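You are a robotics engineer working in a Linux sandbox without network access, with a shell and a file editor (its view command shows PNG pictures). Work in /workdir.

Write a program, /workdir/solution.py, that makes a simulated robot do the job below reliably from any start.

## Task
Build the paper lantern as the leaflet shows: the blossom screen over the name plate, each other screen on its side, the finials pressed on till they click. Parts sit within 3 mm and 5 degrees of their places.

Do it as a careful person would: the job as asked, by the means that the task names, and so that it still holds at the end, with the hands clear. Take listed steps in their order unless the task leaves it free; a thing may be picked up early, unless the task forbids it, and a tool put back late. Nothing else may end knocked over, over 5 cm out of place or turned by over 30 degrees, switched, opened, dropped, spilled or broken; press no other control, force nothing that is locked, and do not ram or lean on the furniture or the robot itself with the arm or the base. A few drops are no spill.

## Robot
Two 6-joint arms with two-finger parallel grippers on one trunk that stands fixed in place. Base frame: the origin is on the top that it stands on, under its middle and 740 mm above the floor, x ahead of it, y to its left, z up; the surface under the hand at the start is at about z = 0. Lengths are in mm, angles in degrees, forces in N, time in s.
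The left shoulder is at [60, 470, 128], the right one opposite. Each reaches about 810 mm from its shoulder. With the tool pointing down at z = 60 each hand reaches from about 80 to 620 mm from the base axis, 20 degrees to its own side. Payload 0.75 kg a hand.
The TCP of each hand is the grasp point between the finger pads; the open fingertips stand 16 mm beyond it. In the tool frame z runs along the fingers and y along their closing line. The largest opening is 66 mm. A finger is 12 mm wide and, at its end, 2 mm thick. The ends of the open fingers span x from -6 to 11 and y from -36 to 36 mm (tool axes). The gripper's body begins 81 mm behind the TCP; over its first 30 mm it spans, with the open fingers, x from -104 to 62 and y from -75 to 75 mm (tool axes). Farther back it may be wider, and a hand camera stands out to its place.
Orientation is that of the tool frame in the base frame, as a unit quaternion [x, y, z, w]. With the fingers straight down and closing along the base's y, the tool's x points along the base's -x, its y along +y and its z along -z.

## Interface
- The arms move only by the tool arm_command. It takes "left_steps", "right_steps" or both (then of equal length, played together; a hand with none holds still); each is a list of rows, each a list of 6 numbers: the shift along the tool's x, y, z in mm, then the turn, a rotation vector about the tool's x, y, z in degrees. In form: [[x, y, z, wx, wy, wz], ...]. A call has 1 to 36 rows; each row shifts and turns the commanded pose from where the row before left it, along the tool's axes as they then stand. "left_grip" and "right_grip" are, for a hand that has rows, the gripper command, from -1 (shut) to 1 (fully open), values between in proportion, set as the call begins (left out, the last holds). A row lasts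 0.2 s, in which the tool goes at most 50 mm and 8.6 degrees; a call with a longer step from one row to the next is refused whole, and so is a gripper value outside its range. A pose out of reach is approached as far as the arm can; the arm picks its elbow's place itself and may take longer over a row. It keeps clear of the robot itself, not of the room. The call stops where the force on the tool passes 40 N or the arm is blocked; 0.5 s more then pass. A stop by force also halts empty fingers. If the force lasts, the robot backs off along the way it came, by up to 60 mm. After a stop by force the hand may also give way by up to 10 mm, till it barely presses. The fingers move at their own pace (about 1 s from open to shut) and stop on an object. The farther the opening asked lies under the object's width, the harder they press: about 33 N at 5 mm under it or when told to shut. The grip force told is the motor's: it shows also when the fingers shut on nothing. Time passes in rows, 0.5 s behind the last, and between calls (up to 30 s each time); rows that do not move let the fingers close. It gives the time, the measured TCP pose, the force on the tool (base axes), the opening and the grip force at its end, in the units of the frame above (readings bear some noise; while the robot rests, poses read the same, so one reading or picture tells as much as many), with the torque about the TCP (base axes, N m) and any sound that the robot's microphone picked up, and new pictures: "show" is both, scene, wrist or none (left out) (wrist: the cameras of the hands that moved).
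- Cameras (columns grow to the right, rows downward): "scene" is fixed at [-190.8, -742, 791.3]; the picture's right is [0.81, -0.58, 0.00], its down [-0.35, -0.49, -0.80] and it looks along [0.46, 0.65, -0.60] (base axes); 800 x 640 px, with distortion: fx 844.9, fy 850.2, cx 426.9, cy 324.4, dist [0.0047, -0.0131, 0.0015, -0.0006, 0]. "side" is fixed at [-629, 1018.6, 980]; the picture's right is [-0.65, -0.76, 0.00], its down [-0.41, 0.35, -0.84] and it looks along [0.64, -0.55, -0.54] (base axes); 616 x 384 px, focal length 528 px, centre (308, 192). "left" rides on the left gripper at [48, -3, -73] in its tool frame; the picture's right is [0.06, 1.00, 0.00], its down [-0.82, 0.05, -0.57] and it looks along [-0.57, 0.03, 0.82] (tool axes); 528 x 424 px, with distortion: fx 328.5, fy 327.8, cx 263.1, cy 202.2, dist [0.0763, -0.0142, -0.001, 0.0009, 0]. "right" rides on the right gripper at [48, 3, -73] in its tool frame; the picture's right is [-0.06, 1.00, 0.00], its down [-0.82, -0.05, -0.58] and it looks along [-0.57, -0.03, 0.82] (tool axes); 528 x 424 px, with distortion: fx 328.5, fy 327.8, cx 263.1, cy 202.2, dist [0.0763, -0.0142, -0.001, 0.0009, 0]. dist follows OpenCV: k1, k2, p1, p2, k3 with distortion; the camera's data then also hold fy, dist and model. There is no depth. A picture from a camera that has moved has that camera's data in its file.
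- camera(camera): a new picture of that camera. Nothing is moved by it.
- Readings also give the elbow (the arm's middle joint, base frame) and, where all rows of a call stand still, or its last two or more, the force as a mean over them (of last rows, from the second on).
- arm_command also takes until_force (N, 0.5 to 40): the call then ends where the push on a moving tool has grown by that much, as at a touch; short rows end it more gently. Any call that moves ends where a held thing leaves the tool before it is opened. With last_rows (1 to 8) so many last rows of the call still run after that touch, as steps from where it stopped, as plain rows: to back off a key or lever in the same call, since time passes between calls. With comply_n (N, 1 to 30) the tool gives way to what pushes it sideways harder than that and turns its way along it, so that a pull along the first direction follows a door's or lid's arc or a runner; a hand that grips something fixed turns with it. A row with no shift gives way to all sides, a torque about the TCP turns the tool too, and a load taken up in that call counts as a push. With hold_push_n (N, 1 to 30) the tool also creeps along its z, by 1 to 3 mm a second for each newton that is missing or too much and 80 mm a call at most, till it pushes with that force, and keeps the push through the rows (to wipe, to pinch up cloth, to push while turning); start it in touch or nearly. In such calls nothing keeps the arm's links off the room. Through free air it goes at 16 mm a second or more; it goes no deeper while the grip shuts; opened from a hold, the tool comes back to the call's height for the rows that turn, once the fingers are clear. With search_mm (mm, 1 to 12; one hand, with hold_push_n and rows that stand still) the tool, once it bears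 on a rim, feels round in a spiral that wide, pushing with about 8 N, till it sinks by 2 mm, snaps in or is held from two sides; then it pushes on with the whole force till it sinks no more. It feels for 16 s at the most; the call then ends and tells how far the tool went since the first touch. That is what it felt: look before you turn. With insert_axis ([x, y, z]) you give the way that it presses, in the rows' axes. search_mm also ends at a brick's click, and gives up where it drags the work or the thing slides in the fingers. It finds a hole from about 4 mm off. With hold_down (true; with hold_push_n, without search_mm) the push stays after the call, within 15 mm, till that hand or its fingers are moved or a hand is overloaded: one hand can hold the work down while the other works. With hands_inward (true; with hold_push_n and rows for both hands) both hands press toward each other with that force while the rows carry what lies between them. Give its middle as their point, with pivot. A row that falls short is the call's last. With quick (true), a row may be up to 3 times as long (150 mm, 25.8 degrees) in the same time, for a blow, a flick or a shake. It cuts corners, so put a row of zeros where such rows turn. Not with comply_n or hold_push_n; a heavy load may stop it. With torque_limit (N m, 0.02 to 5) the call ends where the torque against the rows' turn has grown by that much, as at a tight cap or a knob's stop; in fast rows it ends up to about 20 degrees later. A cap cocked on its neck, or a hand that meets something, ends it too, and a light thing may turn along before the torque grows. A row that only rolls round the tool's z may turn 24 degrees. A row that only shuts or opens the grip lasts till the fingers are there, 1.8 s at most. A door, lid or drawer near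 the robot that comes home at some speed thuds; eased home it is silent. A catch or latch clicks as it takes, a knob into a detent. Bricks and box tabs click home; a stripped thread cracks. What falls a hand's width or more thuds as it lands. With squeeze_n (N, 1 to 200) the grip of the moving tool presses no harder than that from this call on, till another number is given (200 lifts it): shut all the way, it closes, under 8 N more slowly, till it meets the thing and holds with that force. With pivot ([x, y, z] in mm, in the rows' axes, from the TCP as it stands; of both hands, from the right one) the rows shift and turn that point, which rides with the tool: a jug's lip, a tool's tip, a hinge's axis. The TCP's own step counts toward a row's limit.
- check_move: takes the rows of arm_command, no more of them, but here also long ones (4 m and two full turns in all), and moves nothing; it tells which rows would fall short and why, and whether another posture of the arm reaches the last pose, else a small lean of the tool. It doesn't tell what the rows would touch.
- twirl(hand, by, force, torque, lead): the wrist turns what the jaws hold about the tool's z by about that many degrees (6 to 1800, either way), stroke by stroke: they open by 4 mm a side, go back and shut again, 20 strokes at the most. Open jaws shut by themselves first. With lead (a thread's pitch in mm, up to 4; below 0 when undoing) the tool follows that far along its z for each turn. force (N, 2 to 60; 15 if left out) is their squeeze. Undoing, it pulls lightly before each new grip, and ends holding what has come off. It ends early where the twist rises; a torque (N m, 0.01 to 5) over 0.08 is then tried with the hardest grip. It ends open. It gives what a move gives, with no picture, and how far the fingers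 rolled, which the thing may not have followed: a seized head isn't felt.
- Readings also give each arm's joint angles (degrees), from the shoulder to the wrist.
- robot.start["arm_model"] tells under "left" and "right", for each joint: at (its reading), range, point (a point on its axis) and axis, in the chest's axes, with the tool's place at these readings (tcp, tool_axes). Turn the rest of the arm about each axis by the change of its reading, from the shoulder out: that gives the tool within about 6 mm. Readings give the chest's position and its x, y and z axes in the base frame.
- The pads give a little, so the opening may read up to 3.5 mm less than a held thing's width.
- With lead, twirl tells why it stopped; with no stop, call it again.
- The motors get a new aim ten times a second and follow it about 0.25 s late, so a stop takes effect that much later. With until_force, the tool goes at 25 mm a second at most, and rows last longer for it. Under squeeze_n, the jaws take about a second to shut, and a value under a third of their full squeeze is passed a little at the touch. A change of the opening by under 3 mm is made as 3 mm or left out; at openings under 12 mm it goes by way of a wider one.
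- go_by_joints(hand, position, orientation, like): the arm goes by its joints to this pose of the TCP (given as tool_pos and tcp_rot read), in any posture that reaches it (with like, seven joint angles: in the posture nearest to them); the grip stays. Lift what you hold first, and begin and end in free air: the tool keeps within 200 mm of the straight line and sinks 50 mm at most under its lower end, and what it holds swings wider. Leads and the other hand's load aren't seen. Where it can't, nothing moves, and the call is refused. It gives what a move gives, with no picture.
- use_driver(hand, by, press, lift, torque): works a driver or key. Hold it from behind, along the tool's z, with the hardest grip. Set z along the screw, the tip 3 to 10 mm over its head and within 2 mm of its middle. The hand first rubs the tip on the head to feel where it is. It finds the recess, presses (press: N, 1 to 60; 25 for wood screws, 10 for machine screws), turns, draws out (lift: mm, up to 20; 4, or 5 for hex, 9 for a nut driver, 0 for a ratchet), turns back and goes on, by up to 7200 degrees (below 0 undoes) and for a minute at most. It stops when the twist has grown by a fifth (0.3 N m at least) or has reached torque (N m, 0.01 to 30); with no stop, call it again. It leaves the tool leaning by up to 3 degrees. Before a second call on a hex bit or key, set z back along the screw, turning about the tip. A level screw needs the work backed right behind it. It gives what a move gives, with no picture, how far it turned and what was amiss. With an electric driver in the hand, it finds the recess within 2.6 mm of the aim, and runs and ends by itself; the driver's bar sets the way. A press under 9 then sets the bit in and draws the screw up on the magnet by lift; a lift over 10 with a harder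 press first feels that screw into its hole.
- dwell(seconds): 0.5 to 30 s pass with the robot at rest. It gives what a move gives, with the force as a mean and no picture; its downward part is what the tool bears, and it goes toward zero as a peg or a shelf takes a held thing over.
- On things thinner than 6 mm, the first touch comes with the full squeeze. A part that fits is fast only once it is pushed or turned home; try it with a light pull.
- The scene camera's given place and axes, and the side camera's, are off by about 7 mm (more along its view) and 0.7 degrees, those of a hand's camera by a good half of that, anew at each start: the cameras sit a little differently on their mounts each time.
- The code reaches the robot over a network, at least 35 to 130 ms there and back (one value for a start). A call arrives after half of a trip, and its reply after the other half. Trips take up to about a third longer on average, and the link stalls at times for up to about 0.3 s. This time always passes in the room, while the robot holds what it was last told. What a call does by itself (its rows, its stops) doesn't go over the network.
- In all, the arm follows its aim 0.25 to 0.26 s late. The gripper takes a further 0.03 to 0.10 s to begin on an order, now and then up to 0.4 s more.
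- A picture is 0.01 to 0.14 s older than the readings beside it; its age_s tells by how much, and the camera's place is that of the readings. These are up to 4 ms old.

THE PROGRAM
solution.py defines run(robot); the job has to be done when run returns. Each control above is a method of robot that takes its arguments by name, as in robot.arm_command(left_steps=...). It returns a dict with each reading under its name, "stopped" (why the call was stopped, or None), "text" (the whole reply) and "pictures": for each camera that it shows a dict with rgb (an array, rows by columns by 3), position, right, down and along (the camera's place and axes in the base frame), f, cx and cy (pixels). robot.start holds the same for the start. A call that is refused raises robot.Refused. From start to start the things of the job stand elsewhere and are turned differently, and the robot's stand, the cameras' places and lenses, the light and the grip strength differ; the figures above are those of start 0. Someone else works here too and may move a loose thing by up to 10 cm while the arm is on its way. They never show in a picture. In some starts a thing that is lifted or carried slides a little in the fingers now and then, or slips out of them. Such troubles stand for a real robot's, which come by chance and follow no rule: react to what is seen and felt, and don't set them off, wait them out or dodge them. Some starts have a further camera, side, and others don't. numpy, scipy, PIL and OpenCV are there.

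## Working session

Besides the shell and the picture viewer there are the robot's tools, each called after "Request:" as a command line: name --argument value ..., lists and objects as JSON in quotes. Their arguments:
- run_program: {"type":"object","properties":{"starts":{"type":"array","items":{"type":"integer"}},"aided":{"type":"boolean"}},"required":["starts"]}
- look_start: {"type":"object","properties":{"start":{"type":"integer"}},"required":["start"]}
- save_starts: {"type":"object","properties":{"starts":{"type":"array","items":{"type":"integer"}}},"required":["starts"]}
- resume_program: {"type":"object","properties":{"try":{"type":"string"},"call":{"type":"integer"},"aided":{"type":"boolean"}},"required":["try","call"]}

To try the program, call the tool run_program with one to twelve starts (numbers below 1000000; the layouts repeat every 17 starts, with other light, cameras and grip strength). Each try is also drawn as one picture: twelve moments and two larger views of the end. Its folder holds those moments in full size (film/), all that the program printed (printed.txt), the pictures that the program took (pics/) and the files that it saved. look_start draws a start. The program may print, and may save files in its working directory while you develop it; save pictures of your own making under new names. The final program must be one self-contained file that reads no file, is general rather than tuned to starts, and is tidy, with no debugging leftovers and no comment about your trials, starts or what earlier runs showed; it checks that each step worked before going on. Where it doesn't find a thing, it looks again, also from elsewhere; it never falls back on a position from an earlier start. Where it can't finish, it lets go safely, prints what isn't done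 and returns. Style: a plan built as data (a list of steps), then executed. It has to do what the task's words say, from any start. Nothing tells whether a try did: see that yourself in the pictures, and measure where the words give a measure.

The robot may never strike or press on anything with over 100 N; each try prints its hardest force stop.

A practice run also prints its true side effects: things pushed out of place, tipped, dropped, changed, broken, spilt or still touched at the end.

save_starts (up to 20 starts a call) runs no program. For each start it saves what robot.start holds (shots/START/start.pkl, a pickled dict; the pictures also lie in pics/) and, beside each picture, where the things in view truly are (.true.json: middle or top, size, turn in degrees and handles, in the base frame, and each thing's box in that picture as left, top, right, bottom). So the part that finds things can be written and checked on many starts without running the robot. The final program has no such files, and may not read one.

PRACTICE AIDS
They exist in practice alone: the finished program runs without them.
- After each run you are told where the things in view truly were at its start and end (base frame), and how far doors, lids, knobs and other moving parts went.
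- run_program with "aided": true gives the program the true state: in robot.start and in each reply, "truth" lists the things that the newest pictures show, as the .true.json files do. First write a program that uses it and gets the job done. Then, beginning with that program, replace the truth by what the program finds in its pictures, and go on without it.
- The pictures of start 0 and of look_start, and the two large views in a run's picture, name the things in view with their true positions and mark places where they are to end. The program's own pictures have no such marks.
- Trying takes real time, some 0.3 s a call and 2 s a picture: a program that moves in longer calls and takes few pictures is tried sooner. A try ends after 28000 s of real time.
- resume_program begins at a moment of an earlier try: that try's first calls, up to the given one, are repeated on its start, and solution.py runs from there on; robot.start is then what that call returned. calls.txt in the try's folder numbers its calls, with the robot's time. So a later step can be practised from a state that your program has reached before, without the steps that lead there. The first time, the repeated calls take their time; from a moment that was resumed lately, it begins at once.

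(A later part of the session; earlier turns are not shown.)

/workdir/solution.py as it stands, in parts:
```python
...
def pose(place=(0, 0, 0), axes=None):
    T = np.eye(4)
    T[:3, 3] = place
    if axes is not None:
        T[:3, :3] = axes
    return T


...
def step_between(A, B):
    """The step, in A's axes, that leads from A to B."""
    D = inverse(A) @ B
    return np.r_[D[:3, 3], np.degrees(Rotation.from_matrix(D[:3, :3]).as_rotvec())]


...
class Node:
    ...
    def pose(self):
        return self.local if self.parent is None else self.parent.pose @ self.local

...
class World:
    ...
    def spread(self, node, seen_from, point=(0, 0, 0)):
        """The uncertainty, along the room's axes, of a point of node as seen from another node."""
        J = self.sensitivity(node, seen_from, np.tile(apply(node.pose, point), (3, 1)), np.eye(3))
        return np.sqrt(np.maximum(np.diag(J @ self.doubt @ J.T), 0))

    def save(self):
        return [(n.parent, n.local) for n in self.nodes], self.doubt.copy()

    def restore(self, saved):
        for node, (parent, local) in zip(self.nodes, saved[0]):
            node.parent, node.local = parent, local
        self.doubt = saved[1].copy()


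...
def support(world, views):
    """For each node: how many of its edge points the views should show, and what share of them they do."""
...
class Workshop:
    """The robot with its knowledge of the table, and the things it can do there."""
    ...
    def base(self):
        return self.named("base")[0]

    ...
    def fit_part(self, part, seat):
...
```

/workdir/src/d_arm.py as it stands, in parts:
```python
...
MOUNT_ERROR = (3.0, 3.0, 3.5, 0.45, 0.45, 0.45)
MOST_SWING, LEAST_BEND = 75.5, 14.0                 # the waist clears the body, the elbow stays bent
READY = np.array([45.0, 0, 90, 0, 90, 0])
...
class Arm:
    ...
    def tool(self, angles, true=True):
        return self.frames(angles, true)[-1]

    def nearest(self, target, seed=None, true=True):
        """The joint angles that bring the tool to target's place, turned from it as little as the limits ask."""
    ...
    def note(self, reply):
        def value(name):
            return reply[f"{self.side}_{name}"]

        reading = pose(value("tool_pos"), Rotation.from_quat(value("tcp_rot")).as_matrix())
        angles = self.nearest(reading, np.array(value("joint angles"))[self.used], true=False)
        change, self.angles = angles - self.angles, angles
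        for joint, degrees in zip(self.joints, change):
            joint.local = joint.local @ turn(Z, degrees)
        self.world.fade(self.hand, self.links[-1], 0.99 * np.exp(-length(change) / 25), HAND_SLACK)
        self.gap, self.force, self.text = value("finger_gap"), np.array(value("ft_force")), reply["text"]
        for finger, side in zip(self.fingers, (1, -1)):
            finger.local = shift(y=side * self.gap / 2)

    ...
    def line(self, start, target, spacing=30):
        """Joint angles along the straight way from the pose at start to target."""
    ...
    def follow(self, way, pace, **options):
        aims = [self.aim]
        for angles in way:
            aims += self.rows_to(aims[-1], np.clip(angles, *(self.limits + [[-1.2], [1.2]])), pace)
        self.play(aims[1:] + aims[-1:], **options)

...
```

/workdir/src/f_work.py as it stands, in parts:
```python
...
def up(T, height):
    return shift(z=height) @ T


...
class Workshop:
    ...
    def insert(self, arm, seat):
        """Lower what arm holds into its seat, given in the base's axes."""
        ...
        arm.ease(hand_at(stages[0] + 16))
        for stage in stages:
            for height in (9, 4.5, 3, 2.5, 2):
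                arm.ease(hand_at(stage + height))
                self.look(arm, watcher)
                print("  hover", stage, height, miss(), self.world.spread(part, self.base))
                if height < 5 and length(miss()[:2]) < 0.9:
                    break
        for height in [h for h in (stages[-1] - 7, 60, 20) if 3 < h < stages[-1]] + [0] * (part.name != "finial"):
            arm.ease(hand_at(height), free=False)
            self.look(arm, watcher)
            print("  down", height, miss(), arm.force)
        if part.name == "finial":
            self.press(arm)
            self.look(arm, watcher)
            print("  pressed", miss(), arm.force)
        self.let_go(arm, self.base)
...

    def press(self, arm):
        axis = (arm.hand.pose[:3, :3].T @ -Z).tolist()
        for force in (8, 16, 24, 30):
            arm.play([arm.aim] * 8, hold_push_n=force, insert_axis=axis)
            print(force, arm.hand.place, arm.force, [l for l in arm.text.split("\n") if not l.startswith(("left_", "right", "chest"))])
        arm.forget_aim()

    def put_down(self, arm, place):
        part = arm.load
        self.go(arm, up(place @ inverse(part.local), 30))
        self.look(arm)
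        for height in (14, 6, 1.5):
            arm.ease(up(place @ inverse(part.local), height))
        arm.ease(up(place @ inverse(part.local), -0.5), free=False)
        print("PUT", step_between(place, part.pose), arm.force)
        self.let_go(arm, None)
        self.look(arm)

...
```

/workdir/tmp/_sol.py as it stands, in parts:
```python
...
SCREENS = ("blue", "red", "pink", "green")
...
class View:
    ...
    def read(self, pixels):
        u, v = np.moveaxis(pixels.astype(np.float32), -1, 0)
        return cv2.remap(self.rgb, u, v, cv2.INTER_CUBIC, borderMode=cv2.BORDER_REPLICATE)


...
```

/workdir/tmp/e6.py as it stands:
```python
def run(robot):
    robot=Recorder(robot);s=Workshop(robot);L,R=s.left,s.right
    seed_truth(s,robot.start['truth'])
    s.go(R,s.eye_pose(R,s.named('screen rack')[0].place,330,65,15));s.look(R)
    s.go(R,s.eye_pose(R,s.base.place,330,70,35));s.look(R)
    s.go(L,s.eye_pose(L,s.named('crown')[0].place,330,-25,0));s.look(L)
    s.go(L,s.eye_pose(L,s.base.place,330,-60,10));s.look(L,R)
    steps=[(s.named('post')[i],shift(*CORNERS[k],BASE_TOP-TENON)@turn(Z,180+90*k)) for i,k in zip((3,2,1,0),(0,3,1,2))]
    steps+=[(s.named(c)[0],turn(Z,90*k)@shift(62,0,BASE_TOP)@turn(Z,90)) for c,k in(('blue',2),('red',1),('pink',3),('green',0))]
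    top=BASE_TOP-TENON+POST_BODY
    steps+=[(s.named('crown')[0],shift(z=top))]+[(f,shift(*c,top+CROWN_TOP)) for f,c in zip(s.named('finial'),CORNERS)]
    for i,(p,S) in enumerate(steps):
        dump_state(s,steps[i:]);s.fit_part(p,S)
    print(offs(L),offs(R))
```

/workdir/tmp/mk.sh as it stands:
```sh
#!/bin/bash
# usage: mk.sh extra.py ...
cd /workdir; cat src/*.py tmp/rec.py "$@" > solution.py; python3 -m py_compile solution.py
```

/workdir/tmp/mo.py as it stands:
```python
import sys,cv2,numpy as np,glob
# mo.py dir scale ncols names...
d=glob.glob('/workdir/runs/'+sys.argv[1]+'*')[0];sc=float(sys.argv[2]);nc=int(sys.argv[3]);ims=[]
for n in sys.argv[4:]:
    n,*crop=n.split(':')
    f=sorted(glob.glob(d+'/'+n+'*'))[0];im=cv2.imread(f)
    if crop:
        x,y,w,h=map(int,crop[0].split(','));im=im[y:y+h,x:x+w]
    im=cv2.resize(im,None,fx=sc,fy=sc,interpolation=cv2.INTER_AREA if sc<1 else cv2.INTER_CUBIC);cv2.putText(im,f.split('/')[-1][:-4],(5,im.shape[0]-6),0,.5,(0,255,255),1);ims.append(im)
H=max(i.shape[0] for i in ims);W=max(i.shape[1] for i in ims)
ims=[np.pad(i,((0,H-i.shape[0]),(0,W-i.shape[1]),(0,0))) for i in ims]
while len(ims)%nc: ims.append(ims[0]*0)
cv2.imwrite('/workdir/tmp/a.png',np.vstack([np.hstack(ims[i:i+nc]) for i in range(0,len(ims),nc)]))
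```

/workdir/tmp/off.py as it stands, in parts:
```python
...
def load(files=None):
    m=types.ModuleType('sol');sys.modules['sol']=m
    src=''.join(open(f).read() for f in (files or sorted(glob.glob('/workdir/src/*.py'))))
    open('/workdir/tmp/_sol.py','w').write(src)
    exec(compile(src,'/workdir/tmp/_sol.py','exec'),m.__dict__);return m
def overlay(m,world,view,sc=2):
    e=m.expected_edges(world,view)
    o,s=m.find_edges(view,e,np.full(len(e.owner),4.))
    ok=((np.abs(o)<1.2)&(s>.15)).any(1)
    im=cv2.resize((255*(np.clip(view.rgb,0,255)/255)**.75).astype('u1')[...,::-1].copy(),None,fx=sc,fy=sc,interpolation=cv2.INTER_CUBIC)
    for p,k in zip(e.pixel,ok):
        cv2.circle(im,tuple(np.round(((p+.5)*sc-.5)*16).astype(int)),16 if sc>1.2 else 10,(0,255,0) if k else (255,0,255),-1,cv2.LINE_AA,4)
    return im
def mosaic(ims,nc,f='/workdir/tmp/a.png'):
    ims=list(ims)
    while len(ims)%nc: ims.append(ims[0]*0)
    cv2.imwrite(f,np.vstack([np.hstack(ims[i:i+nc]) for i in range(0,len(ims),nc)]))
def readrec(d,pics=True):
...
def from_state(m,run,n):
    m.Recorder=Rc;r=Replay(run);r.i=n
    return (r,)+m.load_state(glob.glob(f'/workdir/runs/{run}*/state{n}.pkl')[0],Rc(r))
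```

View /workdir/tmp/a.png

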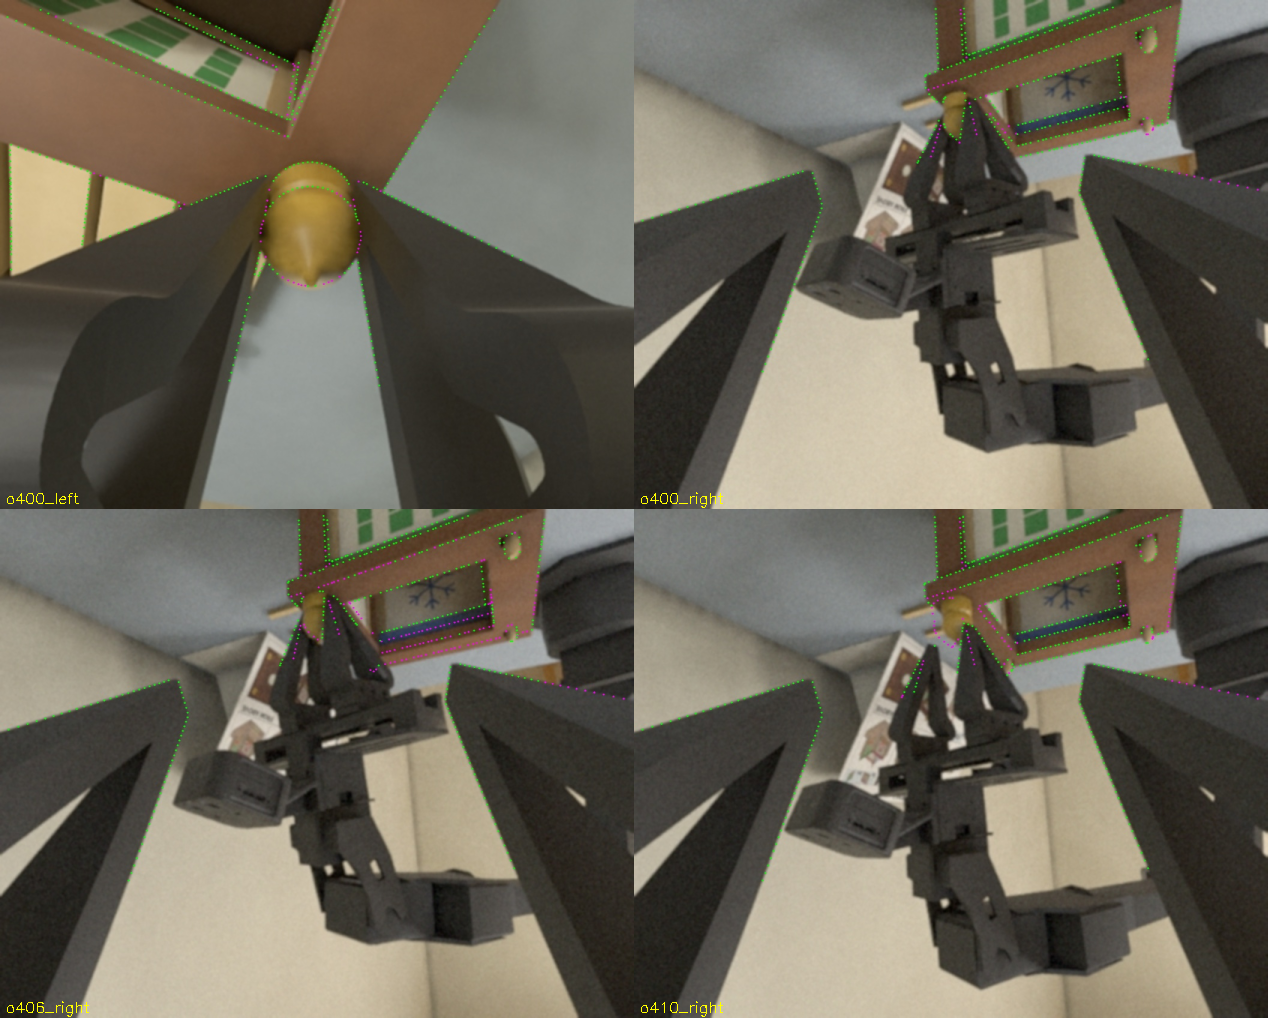

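```bash
cd /workdir && df -h . | tail -1; du -sh runs/016_start1 runs/016_start1/{pics,rec.pkl} runs; python3 - <<'E'
import sys;sys.path.insert(0,'tmp')
from off import *
R=readrec(glob.glob('runs/017*')[0],False)
for n,k,r in R:
    if 'snap' in r.get('text',''): print({a:b for a,b in r.items() if not a.startswith(('left','right','text','truth','chest'))})
p='src/d_arm.py';s=open(p).read()
s=s.replace("75.5, 14.0 ","75.5, 28.0 ");open(p,'w').write(s)
p='src/f_work.py';s=open(p).read()
old=s[s.index("    def press(self"):s.index("    def put_down(")]
new='''    def press(self, arm):
        """Push down harder and harder till the part clicks, then take the push off."""
        start = arm.aim
        for depth in np.arange(4, 30, 2.0):
            arm.follow([arm.nearest(up(arm.tool(start), -depth), start)], 2)
            print("  press", depth, arm.hand.place, arm.force, arm.heard)
            if arm.heard or arm.force[2] > 31:
                break
        arm.follow([arm.nearest(up(arm.tool(start), -3), start)], 4)

'''
s=s.replace(old,new)
s=s.replace("for height in [h for h in (stages[-1] - 7, 60, 20) if 3 < h < stages[-1]] + [0] * (part.name != \"finial\"):","for height in [stages[-1] - 7] + [20] * (part.name in SCREENS) + [0] * (part.name != \"finial\"):")
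open(p,'w').write(s)
p='src/d_arm.py';s=open(p).read()
s=s.replace('''        for finger, side in zip(self.fingers''','''        self.heard = " ".join(line for line in self.text.splitlines() if line.startswith("heard"))
        for finger, side in zip(self.fingers''');open(p,'w').write(s)
p='tmp/dev.py';s=open(p).read()
s=s.replace("def overlay(","""_print=print
def print(*a,**k):
    with open('log.txt','a') as f: _print(*a,file=f)
def overlay(""",1);open(p,'w').write(s)
E
tmp/mk.sh tmp/dev.py tmp/e6.py
```

```text
/dev/vda        252G  2.2G   80G   3% /
150M	runs/016_start1
499M	runs
{'stopped': None, 't': 580.4, 'heard': 'snap', 'pictures': {}}
```

Request:
run_program --starts '[2,3,4,5,6,8]' --aided true

```text
start 2: the program ran to its end; ended at 876 s after 595 calls; force stops 0; side effects: none; picture: runs/018_start2/film.png
truly, at the start (base frame, mm): lantern base middle [225.0, 114.0, 54.0], turned -77.0 degrees; grooved post middle [185.0, 342.0, 81.0], turned -90.0 degrees; grooved post middle [245.0, 342.0, 81.0], turned 0.0 degrees; grooved post middle [185.0, 287.0, 81.0], turned -90.0 degrees; grooved post middle [245.0, 287.0, 81.0], turned 180.0 degrees; pink blossom screen middle [250.0, -95.0, 59.0], turned -90.0 degrees; green bamboo screen middle [150.0, -95.0, 59.0], turned -90.0 degrees; red leaf screen middle [300.0, -95.0, 59.0], turned -90.0 degrees; blue snowflake screen middle [200.0, -95.0, 59.0], turned -90.0 degrees; crown frame middle [380.0, 336.0, 16.0], turned -93.0 degrees; finial middle [97.0, -86.0, 16.0], turned -161.0 degrees; finial middle [151.0, -298.0, 16.0], turned -152.0 degrees; finial middle [386.0, -112.0, 16.0], turned -171.0 degrees; finial middle [174.0, -228.0, 16.0], turned 148.0 degrees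; lantern leaflet middle [597.0, 531.0, 133.0], turned -90.0 degrees
truly, at the end (base frame, mm): lantern base middle [225.0, 114.0, 54.0], turned -77.0 degrees; grooved post middle [151.0, 161.0, 93.0], turned -77.0 degrees; grooved post middle [271.0, 189.0, 93.0], turned -167.0 degrees; grooved post middle [178.0, 40.0, 93.0], turned 13.0 degrees; grooved post middle [299.0, 68.0, 93.0], turned 103.0 degrees; pink blossom screen middle [165.0, 101.0, 88.0], turned -77.0 degrees; green bamboo screen middle [239.0, 54.0, 88.0], turned 12.0 degrees; red leaf screen middle [285.0, 128.0, 88.0], turned -77.0 degrees; blue snowflake screen middle [212.0, 175.0, 88.0], turned 13.0 degrees; crown frame middle [224.0, 115.0, 150.0], turned -167.0 degrees; finial middle [299.0, 68.0, 174.0], turned 119.0 degrees; finial middle [271.0, 189.0, 172.0], turned -171.0 degrees; finial middle [150.0, 161.0, 172.0], turned 172.0 degrees; finial middle [178.0, 40.0, 172.0], turned 124.0 degrees

start 3: the program crashed; ended at 520 s after 378 calls; force stops 0; side effects: none; picture: runs/018_start3/film.png
truly, at the start (base frame, mm): lantern base middle [250.0, 71.0, 54.0], turned -82.0 degrees; grooved post middle [185.0, 292.0, 81.0], turned -90.0 degrees; grooved post middle [245.0, 292.0, 81.0], turned 0.0 degrees; grooved post middle [185.0, 237.0, 81.0], turned -90.0 degrees; grooved post middle [245.0, 237.0, 81.0], turned 180.0 degrees; pink blossom screen middle [250.0, -145.0, 59.0], turned -90.0 degrees; green bamboo screen middle [150.0, -145.0, 59.0], turned -90.0 degrees; red leaf screen middle [300.0, -145.0, 59.0], turned -90.0 degrees; blue snowflake screen middle [200.0, -145.0, 59.0], turned -90.0 degrees; crown frame middle [380.0,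 285.0, 16.0], turned -91.0 degrees; finial middle [210.0, -276.0, 16.0], turned 170.0 degrees; finial middle [173.0, -319.0, 16.0], turned -167.0 degrees; finial middle [312.0, -246.0, 16.0], turned 174.0 degrees; finial middle [296.0, -341.0, 16.0], turned 163.0 degrees; lantern leaflet middle [595.0, 460.0, 133.0], turned -88.0 degrees
truly, at the end (base frame, mm): lantern base middle [238.0, 58.0, 54.0], turned -91.0 degrees; grooved post middle [178.0, 122.0, 93.0], turned -91.0 degrees; grooved post middle [301.0, 119.0, 93.0], turned 179.0 degrees; grooved post middle [175.0, -2.0, 93.0], turned -1.0 degrees; grooved post middle [299.0, -6.0, 93.0], turned 89.0 degrees; pink blossom screen middle [176.0, 60.0, 88.0], turned -91.0 degrees; green bamboo screen middle [240.0, 11.0, 90.0], turned 98.0 degrees; red leaf screen middle [300.0, 57.0, 88.0], turned -91.0 degrees; blue snowflake screen middle [239.0, 120.0, 88.0], turned -2.0 degrees; crown frame middle [249.0, 69.0, 165.0], turned -172.0 degrees; finial middle [159.0, -297.0, 11.0], turned 107.0 degrees; finial middle [173.0, -322.0, 16.0], turned -166.0 degrees; finial middle [312.0, -246.0, 16.0], turned 174.0 degrees; finial middle [296.0, -341.0, 16.0], turned 163.0 degrees; lantern leaflet middle [595.0, 460.0, 133.0], turned -88.0 degrees
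Traceback (most recent call last):
  File "solution.py", line 1133, in run
    dump_state(s,steps[i:]);s.fit_part(p,S)
                            ~~~~~~~~~~^^^^^
  File "solution.py", line 1049, in fit_part
    self.put_down(self.right, chosen)
    ~~~~~~~~~~~~~^^^^^^^^^^^^^^^^^^^^
  File "solution.py", line 1023, in put_down
    self.go(arm, up(place @ inverse(part.local), 30))
    ~~~~~~~^^^^^^^^^^^^^^^^^^^^^^^^^^^^^^^^^^^^^^^^^^
  File "solution.py", line 857, in go
    arm.travel(way, gap)
    ~~~~~~~~~~^^^^^^^^^^
  File "solution.py", line 746, in travel
    self.follow([angles + self.droop(angles)[0] for angles in way], 35, gap=gap)
    ~~~~~~~~~~~^^^^^^^^^^^^^^^^^^^^^^^^^^^^^^^^^^^^^^^^^^^^^^^^^^^^^^^^^^^^^^^^^
  File "solution.py", line 730, in follow
    self.play(aims[1:] + aims[-1:], **options)
    ~~~~~~~~~^^^^^^^^^^^^^^^^^^^^^^^^^^^^^^^^^
  File "solution.py", line 702, in play
    raise Trouble(f"the {self.side} arm did not get through: {reply['stopped'] or 'out of reach'}")
<run_path>.Trouble: the right arm did not get through: stopped in row 9 (right hand): the held thing left the tool; the commanded pose is now the measured one

start 4: the program crashed; ended at 708 s after 489 calls; force stops 0; side effects: none; picture: runs/018_start4/film.png
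truly, at the start (base frame, mm): lantern base middle [244.0, 111.0, 54.0], turned -108.0 degrees; grooved post middle [185.0, 342.0, 81.0], turned -90.0 degrees; grooved post middle [245.0, 342.0, 81.0], turned 0.0 degrees; grooved post middle [185.0, 287.0, 81.0], turned -90.0 degrees; grooved post middle [245.0, 287.0, 81.0], turned 180.0 degrees; pink blossom screen middle [250.0, -95.0, 59.0], turned -90.0 degrees; green bamboo screen middle [150.0, -95.0, 59.0], turned -90.0 degrees; red leaf screen middle [300.0, -95.0, 59.0], turned -90.0 degrees; blue snowflake screen middle [200.0, -95.0, 59.0], turned -90.0 degrees; crown frame middle [401.0, 343.0, 16.0], turned -90.0 degrees; finial middle [334.0, -103.0, 16.0], turned -164.0 degrees; finial middle [86.0, -267.0, 16.0], turned -154.0 degrees; finial middle [277.0, -186.0, 16.0], turned -148.0 degrees; finial middle [335.0, -237.0, 16.0], turned 159.0 degrees; lantern leaflet middle [594.0, 537.0, 133.0], turned -90.0 degrees
truly, at the end (base frame, mm): lantern base middle [244.0, 111.0, 54.0], turned -108.0 degrees; grooved post middle [205.0, 189.0, 93.0], turned -108.0 degrees; grooved post middle [323.0, 151.0, 93.0], turned 162.0 degrees; grooved post middle [166.0, 71.0, 93.0], turned -18.0 degrees; grooved post middle [284.0, 33.0, 93.0], turned 72.0 degrees; pink blossom screen middle [186.0, 131.0, 88.0], turned -108.0 degrees; green bamboo screen middle [225.0, 52.0, 88.0], turned -18.0 degrees; red leaf screen middle [304.0, 92.0, 88.0], turned -108.0 degrees; blue snowflake screen middle [264.0, 170.0, 88.0], turned -18.0 degrees; crown frame middle [245.0, 111.0, 150.0], turned -108.0 degrees; finial middle [284.0, 32.0, 174.0], turned 94.0 degrees; finial middle [323.0, 150.0, 174.0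], turned 156.0 degrees; finial middle [225.0, -236.0, 16.0], turned -145.0 degrees; finial middle [335.0, -237.0, 16.0], turned 159.0 degrees
Traceback (most recent call last):
  File "solution.py", line 1133, in run
    dump_state(s,steps[i:]);s.fit_part(p,S)
                            ~~~~~~~~~~^^^^^
  File "solution.py", line 1048, in fit_part
    self.take(self.right, part, grasp)
    ~~~~~~~~~^^^^^^^^^^^^^^^^^^^^^^^^^
  File "solution.py", line 963, in take
    self.check_hold(arm)
    ~~~~~~~~~~~~~~~^^^^^
  File "solution.py", line 946, in check_hold
    raise Trouble(f"the fingers do not hold the {arm.load.name}")
<run_path>.Trouble: the fingers do not hold the finial

start 5: the program crashed; ended at 507 s after 362 calls; force stops 0; side effects: none; picture: runs/018_start5/film.png
truly, at the start (base frame, mm): lantern base middle [236.0, 132.0, 54.0], turned -92.0 degrees; grooved post middle [185.0, 343.0, 81.0], turned -90.0 degrees; grooved post middle [245.0, 342.0, 81.0], turned 0.0 degrees; grooved post middle [185.0, 288.0, 81.0], turned -90.0 degrees; grooved post middle [245.0, 288.0, 81.0], turned 180.0 degrees; pink blossom screen middle [250.0, -95.0, 59.0], turned -90.0 degrees; green bamboo screen middle [150.0, -95.0, 59.0], turned -90.0 degrees; red leaf screen middle [300.0, -95.0, 59.0], turned -90.0 degrees; blue snowflake screen middle [200.0, -95.0, 59.0], turned -90.0 degrees; crown frame middle [372.0, 341.0, 16.0], turned -95.0 degrees; finial middle [141.0, -200.0, 16.0], turned -167.0 degrees; finial middle [149.0, -264.0, 16.0], turned 179.0 degrees; finial middle [361.0, -117.0, 16.0], turned 175.0 degrees; finial middle [261.0, -258.0, 16.0], turned -167.0 degrees; lantern leaflet middle [594.0, 532.0, 133.0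], turned -92.0 degrees
truly, at the end (base frame, mm): lantern base middle [236.0, 133.0, 54.0], turned -92.0 degrees; grooved post middle [176.0, 197.0, 93.0], turned -92.0 degrees; grooved post middle [300.0, 192.0, 93.0], turned 178.0 degrees; grooved post middle [171.0, 73.0, 93.0], turned -3.0 degrees; grooved post middle [295.0, 68.0, 93.0], turned 88.0 degrees; pink blossom screen middle [174.0, 136.0, 88.0], turned -92.0 degrees; green bamboo screen middle [233.0, 71.0, 88.0], turned 178.0 degrees; red leaf screen middle [297.0, 131.0, 88.0], turned -92.0 degrees; blue snowflake screen middle [238.0, 195.0, 88.0], turned -3.0 degrees; crown frame middle [236.0, 133.0, 150.0], turned 178.0 degrees; finial middle [86.0, -165.0, 16.0], turned -168.0 degrees; finial middle [149.0, -264.0, 16.0], turned 179.0 degrees; finial middle [361.0, -117.0, 16.0], turned 175.0 degrees; finial middle [261.0, -258.0, 16.0], turned -167.0 degrees
Traceback (most recent call last):
  File "solution.py", line 1133, in run
    dump_state(s,steps[i:]);s.fit_part(p,S)
                            ~~~~~~~~~~^^^^^
  File "solution.py", line 1048, in fit_part
    self.take(self.right, part, grasp)
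    ~~~~~~~~~^^^^^^^^^^^^^^^^^^^^^^^^^
  File "solution.py", line 963, in take
    self.check_hold(arm)
    ~~~~~~~~~~~~~~~^^^^^
  File "solution.py", line 946, in check_hold
    raise Trouble(f"the fingers do not hold the {arm.load.name}")
<run_path>.Trouble: the fingers do not hold the finial

start 6: the program ran to its end; ended at 857 s after 584 calls; force stops 0; side effects: none; picture: runs/018_start6/film.png
truly, at the start (base frame, mm): lantern base middle [238.0, 126.0, 54.0], turned -93.0 degrees; grooved post middle [185.0, 342.0, 81.0], turned -90.0 degrees; grooved post middle [245.0, 342.0, 81.0], turned 0.0 degrees; grooved post middle [185.0, 287.0, 81.0], turned -90.0 degrees; grooved post middle [245.0, 287.0, 81.0], turned 180.0 degrees; pink blossom screen middle [250.0, -95.0, 59.0], turned -90.0 degrees; green bamboo screen middle [150.0, -95.0, 59.0], turned -90.0 degrees; red leaf screen middle [300.0, -95.0, 59.0], turned -90.0 degrees; blue snowflake screen middle [200.0, -95.0, 59.0], turned -90.0 degrees; crown frame middle [390.0, 326.0, 16.0], turned -90.0 degrees; finial middle [87.0, -133.0, 16.0], turned 172.0 degrees; finial middle [120.0, -289.0, 16.0], turned -155.0 degrees; finial middle [392.0, -224.0, 16.0], turned 159.0 degrees; finial middle [255.0, -205.0, 16.0], turned -151.0 degrees; lantern leaflet middle [592.0, 505.0, 133.0], turned -89.0 degrees
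truly, at the end (base frame, mm): lantern base middle [238.0, 126.0, 54.0], turned -93.0 degrees; grooved post middle [179.0, 192.0, 93.0], turned -92.0 degrees; grooved post middle [396.0, 182.0, 23.0], turned -80.0 degrees; grooved post middle [173.0, 68.0, 93.0], turned -3.0 degrees; grooved post middle [298.0, 61.0, 93.0], turned 88.0 degrees; pink blossom screen middle [176.0, 130.0, 88.0], turned -93.0 degrees; green bamboo screen middle [235.0, 64.0, 88.0], turned -3.0 degrees; red leaf screen middle [300.0, 126.0, 88.0], turned -92.0 degrees; blue snowflake screen middle [241.0, 188.0, 88.0], turned -3.0 degrees; crown frame middle [238.0, 126.0, 150.0], turned 178.0 degrees; finial middle [298.0, 61.0, 174.0], turned 104.0 degrees; finial middle [301.0, 186.0, 172.0], turned -145.0 degrees; finial middle [179.0, 192.0, 174.0], turned 172.0 degrees; finial middle [173.0, 68.0, 172.0], turned -139.0 degrees

start 8: the program crashed; ended at 795 s after 550 calls; force stops 0; side effects: none; picture: runs/018_start8/film.png
truly, at the start (base frame, mm): lantern base middle [225.0, 116.0, 54.0], turned -99.0 degrees; grooved post middle [185.0, 342.0, 81.0], turned -90.0 degrees; grooved post middle [245.0, 342.0, 81.0], turned 0.0 degrees; grooved post middle [185.0, 287.0, 81.0], turned -90.0 degrees; grooved post middle [245.0, 287.0, 81.0], turned 180.0 degrees; pink blossom screen middle [250.0, -95.0, 59.0], turned -90.0 degrees; green bamboo screen middle [150.0, -95.0, 59.0], turned -90.0 degrees; red leaf screen middle [300.0, -95.0, 59.0], turned -90.0 degrees; blue snowflake screen middle [200.0, -95.0, 59.0], turned -90.0 degrees; crown frame middle [396.0, 330.0, 16.0], turned -87.0 degrees; finial middle [310.0, -245.0, 16.0], turned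 174.0 degrees; finial middle [105.0, -168.0, 16.0], turned -170.0 degrees; finial middle [265.0, -191.0, 16.0], turned 169.0 degrees; finial middle [204.0, -215.0, 16.0], turned -175.0 degrees; lantern leaflet middle [609.0, 540.0, 133.0], turned -90.0 degrees
truly, at the end (base frame, mm): lantern base middle [225.0, 116.0, 54.0], turned -99.0 degrees; grooved post middle [174.0, 187.0, 93.0], turned -99.0 degrees; grooved post middle [296.0, 166.0, 93.0], turned 170.0 degrees; grooved post middle [154.0, 64.0, 93.0], turned -9.0 degrees; grooved post middle [276.0, 44.0, 93.0], turned 81.0 degrees; pink blossom screen middle [164.0, 125.0, 88.0], turned -99.0 degrees; green bamboo screen middle [216.0, 54.0, 88.0], turned 171.0 degrees; red leaf screen middle [286.0, 105.0, 88.0], turned -99.0 degrees; blue snowflake screen middle [235.0, 176.0, 88.0], turned -9.0 degrees; crown frame middle [226.0, 115.0, 150.0], turned 170.0 degrees; finial middle [276.0, 44.0, 174.0], turned -178.0 degrees; finial middle [297.0, 166.0, 174.0], turned 97.0 degrees; finial middle [174.0, 187.0, 174.0], turned 165.0 degrees; finial middle [250.0, -262.0, 16.0], turned -171.0 degrees
Traceback (most recent call last):
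  File "solution.py", line 1133, in run
    dump_state(s,steps[i:]);s.fit_part(p,S)
                            ~~~~~~~~~~^^^^^
  File "solution.py", line 1048, in fit_part
    self.take(self.right, part, grasp)
    ~~~~~~~~~^^^^^^^^^^^^^^^^^^^^^^^^^
  File "solution.py", line 963, in take
    self.check_hold(arm)
    ~~~~~~~~~~~~~~~^^^^^
  File "solution.py", line 946, in check_hold
    raise Trouble(f"the fingers do not hold the {arm.load.name}")
<run_path>.Trouble: the fingers do not hold the finial
```

```bash
cd /workdir; grep -E "press|SEATED fin|down 4" runs/018_start2/log.txt | cut -c1-100 | head -34; for s in 3 6; do echo == $s; grep -E "SEATED|grasp|NO WATCH" runs/018_start$s/log.txt | cut -c1-90 | head -20; done
```

```text
  down 4 [ 0.33  0.25  4.69 -0.09  0.02 -0.01] [ 3.2 -3.6  0.5]
  press 4.0 [299.75  71.66 176.02] [ 2.5 -4.3  2.2] 
  press 6.0 [299.84  71.56 175.62] [ 2.3 -3.3  3.2] 
  press 8.0 [299.93  71.55 175.52] [ 2.5 -3.4  5. ] 
  press 10.0 [299.72  71.75 175.62] [ 2.7 -4.1  6.1] 
  press 12.0 [299.91  71.44 175.52] [ 2.1 -3.   7.6] 
  press 14.0 [299.9   71.53 175.43] [ 2.7 -3.7  9.1] 
  press 16.0 [299.89  71.53 175.42] [ 1.8 -2.9 10.6] 
  press 18.0 [299.88  71.53 175.32] [ 1.4 -1.7 11.8] 
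  press 20.0 [300.26  71.02 174.93] [ 1.6 -1.9 13.1] 
  press 22.0 [300.15  71.11 174.55] [ 1.8 -3.2 14. ] 
  press 24.0 [300.15  71.31 173.93] [ 0.9 -2.3 13.6] 
  press 26.0 [300.23  71.21 172.42] [ 0.4 -2.8 14.3] 
  press 28.0 [300.22  71.22 172.3 ] [ 0.4 -2.7 16.2] 
  pressed [ 2.38  0.54  8.71 -0.1   0.67 -0.57] [-2.5  3.6 -1.6]
SEATED finial [ 1.73  0.63  5.46  0.2   1.73 -0.56]
  down 4 [-0.1  -0.06  4.54  0.3   0.08  0.18] [-0.8  0.5  1.6]
  press 4.0 [273.94 190.36 178.35] [-0.1  0.5  5.9] 
  press 6.0 [274.33 189.84 178.17] [ 0.7 -1.7 10.6] 
  press 8.0 [275.2  188.93 177.67] [ 0.  -1.  11.7] 
  press 10.0 [274.39 189.74 174.67] [ 1.1 -0.5 10.8] 
  press 12.0 [274.77 189.22 174.49] [ 1.2 -0.5 14.2] 
  press 14.0 [274.86 189.21 174.4 ] [ 1.5 -0.3 15.6] 
  press 16.0 [275.24 189.01 173.7 ] [ 0.3  0.  17. ] heard: snap
  pressed [ 0.03 -0.06 -2.11 -0.6  -0.06 -0.28] [-1.2  0.4 -2.9]
SEATED finial [ 0.03 -0.09 -0.32 -1.2   0.36 -0.2 ]
  down 4 [ 0.08 -0.49  4.64  0.15  0.26 -0.08] [-0.1 -0.3  1.2]
  press 4.0 [151.34 167.24 175.84] [-0.6 -0.2  5. ] 
  press 6.0 [151.42 166.53 175.03] [-0.3  0.  10.1] 
  press 8.0 [151.61 166.   174.94] [ 0.3 -0.8 11.8] 
  press 10.0 [151.7  165.78 174.75] [-0.1  0.2 13.9] 
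  press 12.0 [151.97 164.95 174.26] [ 0.   0.4 17.2] 
  press 14.0 [152.36 164.83 173.27] [-0.8  0.4 16.6] heard: snap
  pressed [ 0.18 -0.43 -0.48 -0.14  0.17  0.41] [-0.2  0.8  1.4]
== 3
grasp post 2.5 0.0 [  0.   0. 108.]
SEATED post [ 0.16  0.04 -0.14 -0.16 -0.08  0.03]
grasp post 5.6 0.0 [  0.   0. 108.]
SEATED post [ 0.04  0.34 -0.    0.05 -0.32  0.04]
grasp post 5.4 0.0 [  0.   0. 108.]
SEATED post [-0.07 -0.76 -0.35 -0.14  0.12 -0.01]
grasp post 1.6 0.0 [  0.   0. 108.]
SEATED post [-2.36 -0.18 -0.39  0.09  0.87  0.08]
grasp blue 13.3 18.0 [-18.    0.  105.8]
SEATED blue [ 0.13  1.29  0.92  0.42 -0.15  0.15]
grasp red 12.0 26.0 [-18.    0.  105.8]
SEATED red [-1.26 -0.08  2.    0.02 -0.12  0.24]
grasp pink 8.3 18.0 [-28.    0.  105.8]
SEATED pink [-1.11 -0.44  1.25  0.2  -0.33 -0.1 ]
grasp green 113.4 18.0 [-28.    0.  105.8]
SEATED green [-32.79  -0.81  -8.09   0.21  10.07  -1.36]
grasp crown 1.5 0.0 [-64.6   0.   18. ]
SEATED crown [ 0.85  3.21 15.41  0.62  2.25 -0.65]
== 6
grasp post 2.6 0.0 [  0.   0. 108.]
SEATED post [-0.51  0.12 -0.22  0.    0.11 -0.17]
grasp post 5.9 0.0 [  0.   0. 108.]
SEATED post [-0.09  0.11 -0.2  -0.03 -0.28  0.09]
grasp post 5.6 0.0 [  0.   0. 108.]
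SEATED post [-7.86  0.76 11.85  2.46 -0.34 -0.58]
grasp post 2.4 0.0 [  0.   0. 108.]
SEATED post [-0.23 -0.27 -0.53  0.04  0.05 -0.38]
grasp blue 6.4 10.000000000000028 [-28.    0.  105.8]
SEATED blue [-0.31  0.52  0.92  0.07 -0.08 -0.06]
grasp red 6.7 10.000000000000028 [-28.    0.  105.8]
SEATED red [-2.5  -0.17  2.25  0.01 -0.3   0.06]
grasp pink 5.0 10.000000000000028 [-28.    0.  105.8]
SEATED pink [-0.81 -0.77  0.63  0.04 -0.03 -0.02]
grasp green 28.8 10.000000000000028 [-18.    0.  105.8]
SEATED green [-0.4   1.24  0.72  0.87 -0.09  0.25]
grasp crown 1.7 0.0 [-64.6   0.   18. ]
SEATED crown [-0.06 -0.39 -0.76 -0.14  0.   -0.13]
grasp finial 2.5 8.537736562175269e-07 [ 0.  0. 21.]
SEATED finial [ 1.41  1.24  7.33 -1.89  2.21  0.04]
```

```bash
cd /workdir && cat > tmp/ev.py <<'E'
from off import *
# events in a run: stops, sounds, out of reach
for d in sorted(glob.glob('runs/'+sys.argv[1]+'*')):
    R=readrec(d,False);print('==',d,len(R))
    for i,(n,k,r) in enumerate(R):
        ev=[x for x in(r.get('stopped'),r.get('heard'),r.get('refused')) if x]+[l for l in r.get('text','').split('\n') if 'out of reach' in l]
        if ev and ev!=['snap']:
            s='left' if 'left_steps' in k else 'right'
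            print(i,s,r.get(s+'_tool_pos'),r.get(s+'_finger_gap'),[e[:90] for e in ev])
E
python3 tmp/ev.py 018; awk '/grasp post/{n++} n==3' runs/018_start6/log.txt | cut -c1-130;  awk '/grasp green/{n++} /grasp crown/{n=0} n==1' runs/018_start3/log.txt | grep -v ^look | cut -c1-100
```

```text
== runs/018_start2 596
== runs/018_start3 379
378 right [252.3, -226.8, 253.1] 0.0 ['stopped in row 9 (right hand): the held thing left the tool; the commanded pose is now the', 'thud']
== runs/018_start4 490
== runs/018_start5 363
== runs/018_start6 585
== runs/018_start8 551
grasp post 5.6 0.0 [  0.   0. 108.]
look 74 l base:109/1.00 post rack:63/1.00 post:95/0.91 crown:258/0.89
look 76 l base:73/1.00 post rack:75/1.00 post:139/0.92 crown:193/0.93
TAKE post [ 0.08 -0.28  0.2   0.12 -0.21 -0.07]
look 82 l base:79/0.99 post rack:83/1.00 post:186/0.91 crown:62/0.95
  in hand [ 0.15  0.01 -1.04  0.01 -0.3   0.15] 19.1
watch [242.  11. 165.] 45 228
look 87 lr base:266/0.79 post rack:148/0.76 post:16/0.81 post:221/0.83 post:150/0.88 post:328/0.51 screen rack:29/0.72 crown:173/0
look 91 lr base:250/0.82 post rack:128/0.75 post:15/0.80 post:219/0.79 post:152/0.89 post:305/0.52 screen rack:8/0.88 crown:168/0.
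  hover 15.0 9 [-0.09  0.52 25.05 -0.01  0.06  0.28] [0.28 0.21 0.26]
look 94 lr base:243/0.82 post rack:127/0.83 post:15/0.73 post:209/0.82 post:155/0.89 post:293/0.52 screen rack:6/0.83 crown:169/0.
  hover 15.0 4.5 [ 0.17 -0.03 19.82 -0.11  0.18 -0.13] [0.33 0.2  0.25]
look 97 lr base:243/0.80 post rack:123/0.78 post:15/0.73 post:209/0.76 post:155/0.88 post:299/0.53 crown:173/0.80
  down 8.0 [-0.93 -0.57 15.45 -0.45 -0.76 -0.27] [-0.4  0.6 15.4]
look 100 lr base:228/0.82 post rack:113/0.85 post:14/0.79 post:211/0.33 post:156/0.87 post:311/0.51 crown:183/0.75
  down 0 [-7.38  1.62 11.23  1.18  0.23 -0.27] [ 2.3  0.1 19.3]
look 104 lr base:314/0.64 post rack:132/0.89 post:14/0.71 post:178/0.12 post:159/0.87 post:370/0.45 screen rack:28/0.89 crown:175/
SEATED post [-7.86  0.76 11.85  2.46 -0.34 -0.58]
grasp green 113.4 18.0 [-28.    0.  105.8]
TAKE green [ 0.55  0.01 -0.66 13.04 -3.35  0.19]
  in hand [-1.59 -0.51  0.4  -3.9   1.23  0.96] 5.0
watch [ 252. -140.  253.] 45 185
  hover 134.0 9 [-10.03  -1.54 137.19  -0.36   5.34  -0.48] [0.23 0.3  0.2 ]
  hover 134.0 4.5 [ -9.95  -1.41 135.46  -0.63   5.28  -0.45] [0.23 0.28 0.19]
  hover 134.0 3 [ -9.84  -1.94 134.43  -0.78   5.22  -0.48] [0.22 0.28 0.18]
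  hover 134.0 2.5 [ -9.43  -2.17 134.48  -0.97   5.39  -0.39] [0.22 0.27 0.18]
  hover 134.0 2 [ -9.33  -1.16 135.39  -0.75   5.33  -0.61] [0.22 0.27 0.17]
  hover 111.0 9 [-13.58  -0.88 121.99  -1.93   7.31  -0.59] [0.41 0.35 0.23]
  hover 111.0 4.5 [ -8.87  -0.72 116.    -1.49   7.74   0.15] [0.55 0.38 0.31]
  hover 111.0 3 [-10.63  -1.23 112.95  -1.33   8.24  -0.04] [0.54 0.39 0.32]
  hover 111.0 2.5 [-10.86  -1.24 111.8   -1.36   8.68  -0.13] [0.56 0.4  0.34]
  hover 111.0 2 [-13.17  -1.88 111.47  -1.34   9.38  -0.06] [0.56 0.4  0.35]
  down 104.0 [-10.84  -1.8  104.4   -1.6    8.95   0.09] [ 5.5 -3.2  7.8]
  down 20 [-0.51  1.21 21.56 -1.7   8.65  0.92] [8.8 1.1 7.7]
  down 0 [-6.9   3.39 -3.09 -1.14  9.25  0.17] [5.7 0.6 4.2]
SEATED green [-32.79  -0.81  -8.09   0.21  10.07  -1.36]
```

```bash
cd /workdir && python3 tmp/mo.py 018_start6 0.6 2 o094_left o094_right; python3 - <<'E'
import sys;sys.path.insert(0,'/workdir/tmp')
from off import *
R=readrec('runs/018_start6',False)
for i in range(80,98):
    n,k,r=R[i]
    if n=='camera': print(i,[(t['centre'],t['yaw'],t['tilt']) for t in r['truth'] if 'post' in t['name'] and t['centre'][2]>95])
    else: print(i,r['t'],r['left_tool_pos'],r['left_finger_gap'])
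E
```

```text
80 115.2 [243.6, 339.2, 114.4] 19.1
81 117.4 [242.9, 339.1, 137.8] 19.1
82 [([245.0, 343.0, 104.0], 0.0, 0)]
83 125.5 [300.4, 180.5, 176.5] 19.1
84 126.2 [300.0, 180.8, 175.2] 19.1
85 129.4 [299.9, 181.0, 174.7] 19.1
86 [([304.0, 183.0, 140.0], 177.0, 1)]
87 [([304.0, 183.0, 140.0], 177.0, 1)]
88 132.3 [300.0, 183.3, 159.0] 19.1
89 133.4 [300.5, 182.8, 152.2] 19.1
90 [([305.0, 185.0, 118.0], 177.0, 1)]
91 [([305.0, 185.0, 118.0], 177.0, 1)]
92 135.4 [300.1, 183.3, 147.0] 19.1
93 [([305.0, 186.0, 112.0], 177.0, 1)]
94 [([305.0, 186.0, 112.0], 177.0, 1)]
95 137.7 [303.1, 183.4, 142.4] 19.1
96 [([307.0, 186.0, 108.0], 177.0, 1)]
97 [([307.0, 186.0, 108.0], 177.0, 1)]
```

View /workdir/tmp/a.png

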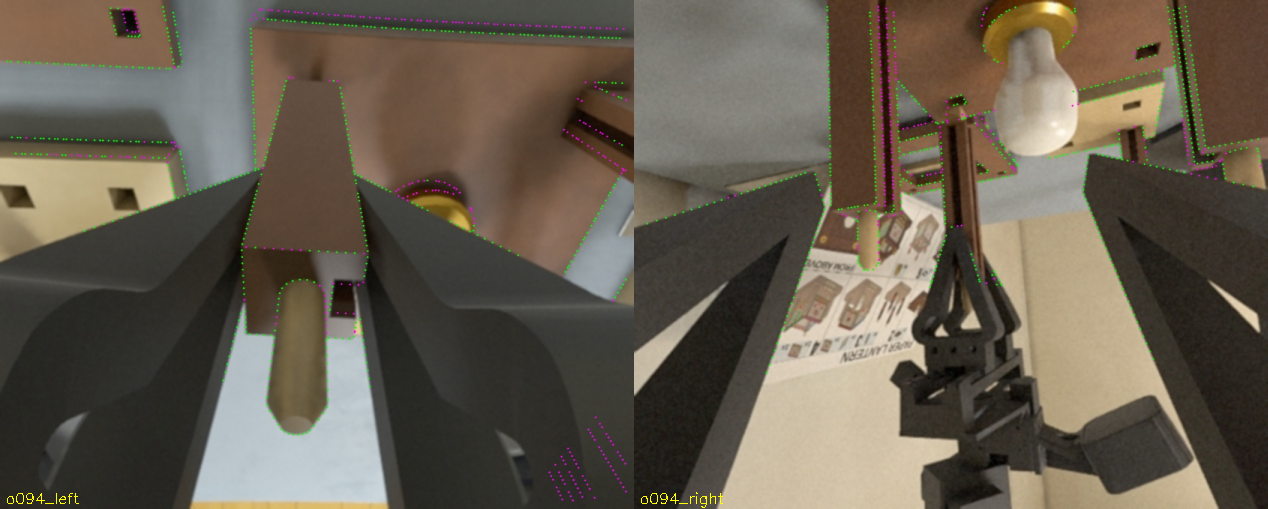

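```bash
cd /workdir && cp solution.py tmp/sol018.py && cat > tmp/t10.py <<'E'
from off import *
m=load(['tmp/sol018.py'])
r,s,steps=from_state(m,'018_start6',72)
class Stop(Exception): pass
F=m.fit
def fit(w,views,**k):
    if r.i==87:
        pickle.dump(0,open('/dev/null','wb'));G['views']=views;raise Stop
    F(w,views,**k)
G={};m.fit=fit;m.Workshop.look=m._look;m.print=lambda *a:None
try: s.fit_part(*steps[0])
except Stop: pass
w=s.world;V=G['views'];sv=w.save();p=s.left.load;S=steps[0][1]
def rep(t): print(t,m.step_between(s.base.pose@S,p.pose),'hand',s.left.hand.place,s.right.hand.place,[(a.name,b.expected,round(b.share,2)) for a,b in m.support(w,V).items() if b.expected>100])
rep('prior');print(w.spread(s.left.hand,s.base),w.spread(s.right.hand,s.base),w.spread(p,s.base))
F(w,V);rep('plain');w.restore(sv)
F(w,V,starts=30);rep('30');w.restore(sv)
F(w,V[:1]);rep('left');F(w,V[1:]);rep('then right');w.restore(sv)
F(w,V[1:]);rep('right');F(w,V[:1]);rep('then left');w.restore(sv)
mosaic([overlay(m,w,v,1.2) for v in V],2)
E
python3 tmp/t10.py
```

```text
prior [ 0.12  1.1  47.32  0.02  0.09 -0.03] hand [301.98 185.9  172.58] [239.61  11.39 168.1 ] [('base', 267, np.float64(0.51)), ('post rack', 150, np.float64(0.77)), ('post', 218, np.float64(0.77)), ('post', 152, np.float64(0.85)), ('post', 320, np.float64(0.41)), ('crown', 166, np.float64(0.65))]
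[0.81 0.8  0.64] [1.09 0.81 0.75] [5.61 1.97 3.15]
plain [-0.07  2.3  47.34  0.    0.02  0.32] hand [302.69 185.   172.6 ] [239.82  11.94 167.49] [('base', 266, np.float64(0.79)), ('post rack', 148, np.float64(0.76)), ('post', 221, np.float64(0.83)), ('post', 150, np.float64(0.88)), ('post', 328, np.float64(0.51)), ('crown', 173, np.float64(0.85))]
30 [-0.07  2.3  47.34  0.    0.02  0.32] hand [302.69 185.   172.6 ] [239.82  11.94 167.49] [('base', 266, np.float64(0.79)), ('post rack', 148, np.float64(0.76)), ('post', 221, np.float64(0.83)), ('post', 150, np.float64(0.88)), ('post', 328, np.float64(0.51)), ('crown', 173, np.float64(0.85))]
left [ 0.41  2.14 47.24  0.    0.12  0.22] hand [302.23 185.23 172.57] [239.54  11.45 168.09] [('base', 265, np.float64(0.77)), ('post rack', 148, np.float64(0.76)), ('post', 220, np.float64(0.75)), ('post', 151, np.float64(0.6)), ('post', 326, np.float64(0.49)), ('crown', 170, np.float64(0.75))]
then right [-0.04  2.3  47.28  0.    0.01  0.32] hand [302.62 185.02 172.54] [239.81  11.94 167.52] [('base', 266, np.float64(0.78)), ('post rack', 148, np.float64(0.76)), ('post', 221, np.float64(0.81)), ('post', 152, np.float64(0.88)), ('post', 327, np.float64(0.51)), ('crown', 174, np.float64(0.85))]
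right [-2.46  1.74 48.16  0.    0.55  0.15] hand [303.08 185.61 172.84] [239.46  11.8  167.45] [('base', 197, np.float64(0.76)), ('post rack', 147, np.float64(0.71)), ('post', 220, np.float64(0.75)), ('post', 151, np.float64(0.87)), ('post', 325, np.float64(0.48)), ('crown', 169, np.float64(0.66))]
then left [-1.29  2.24 47.47  0.18  0.27 -0.22] hand [303.56 185.36 172.73] [240.29  11.66 167.48] [('base', 212, np.float64(0.77)), ('post rack', 153, np.float64(0.95)), ('post', 218, np.float64(0.86)), ('post', 151, np.float64(0.87)), ('post', 326, np.float64(0.5)), ('crown', 174, np.float64(0.86))]
```

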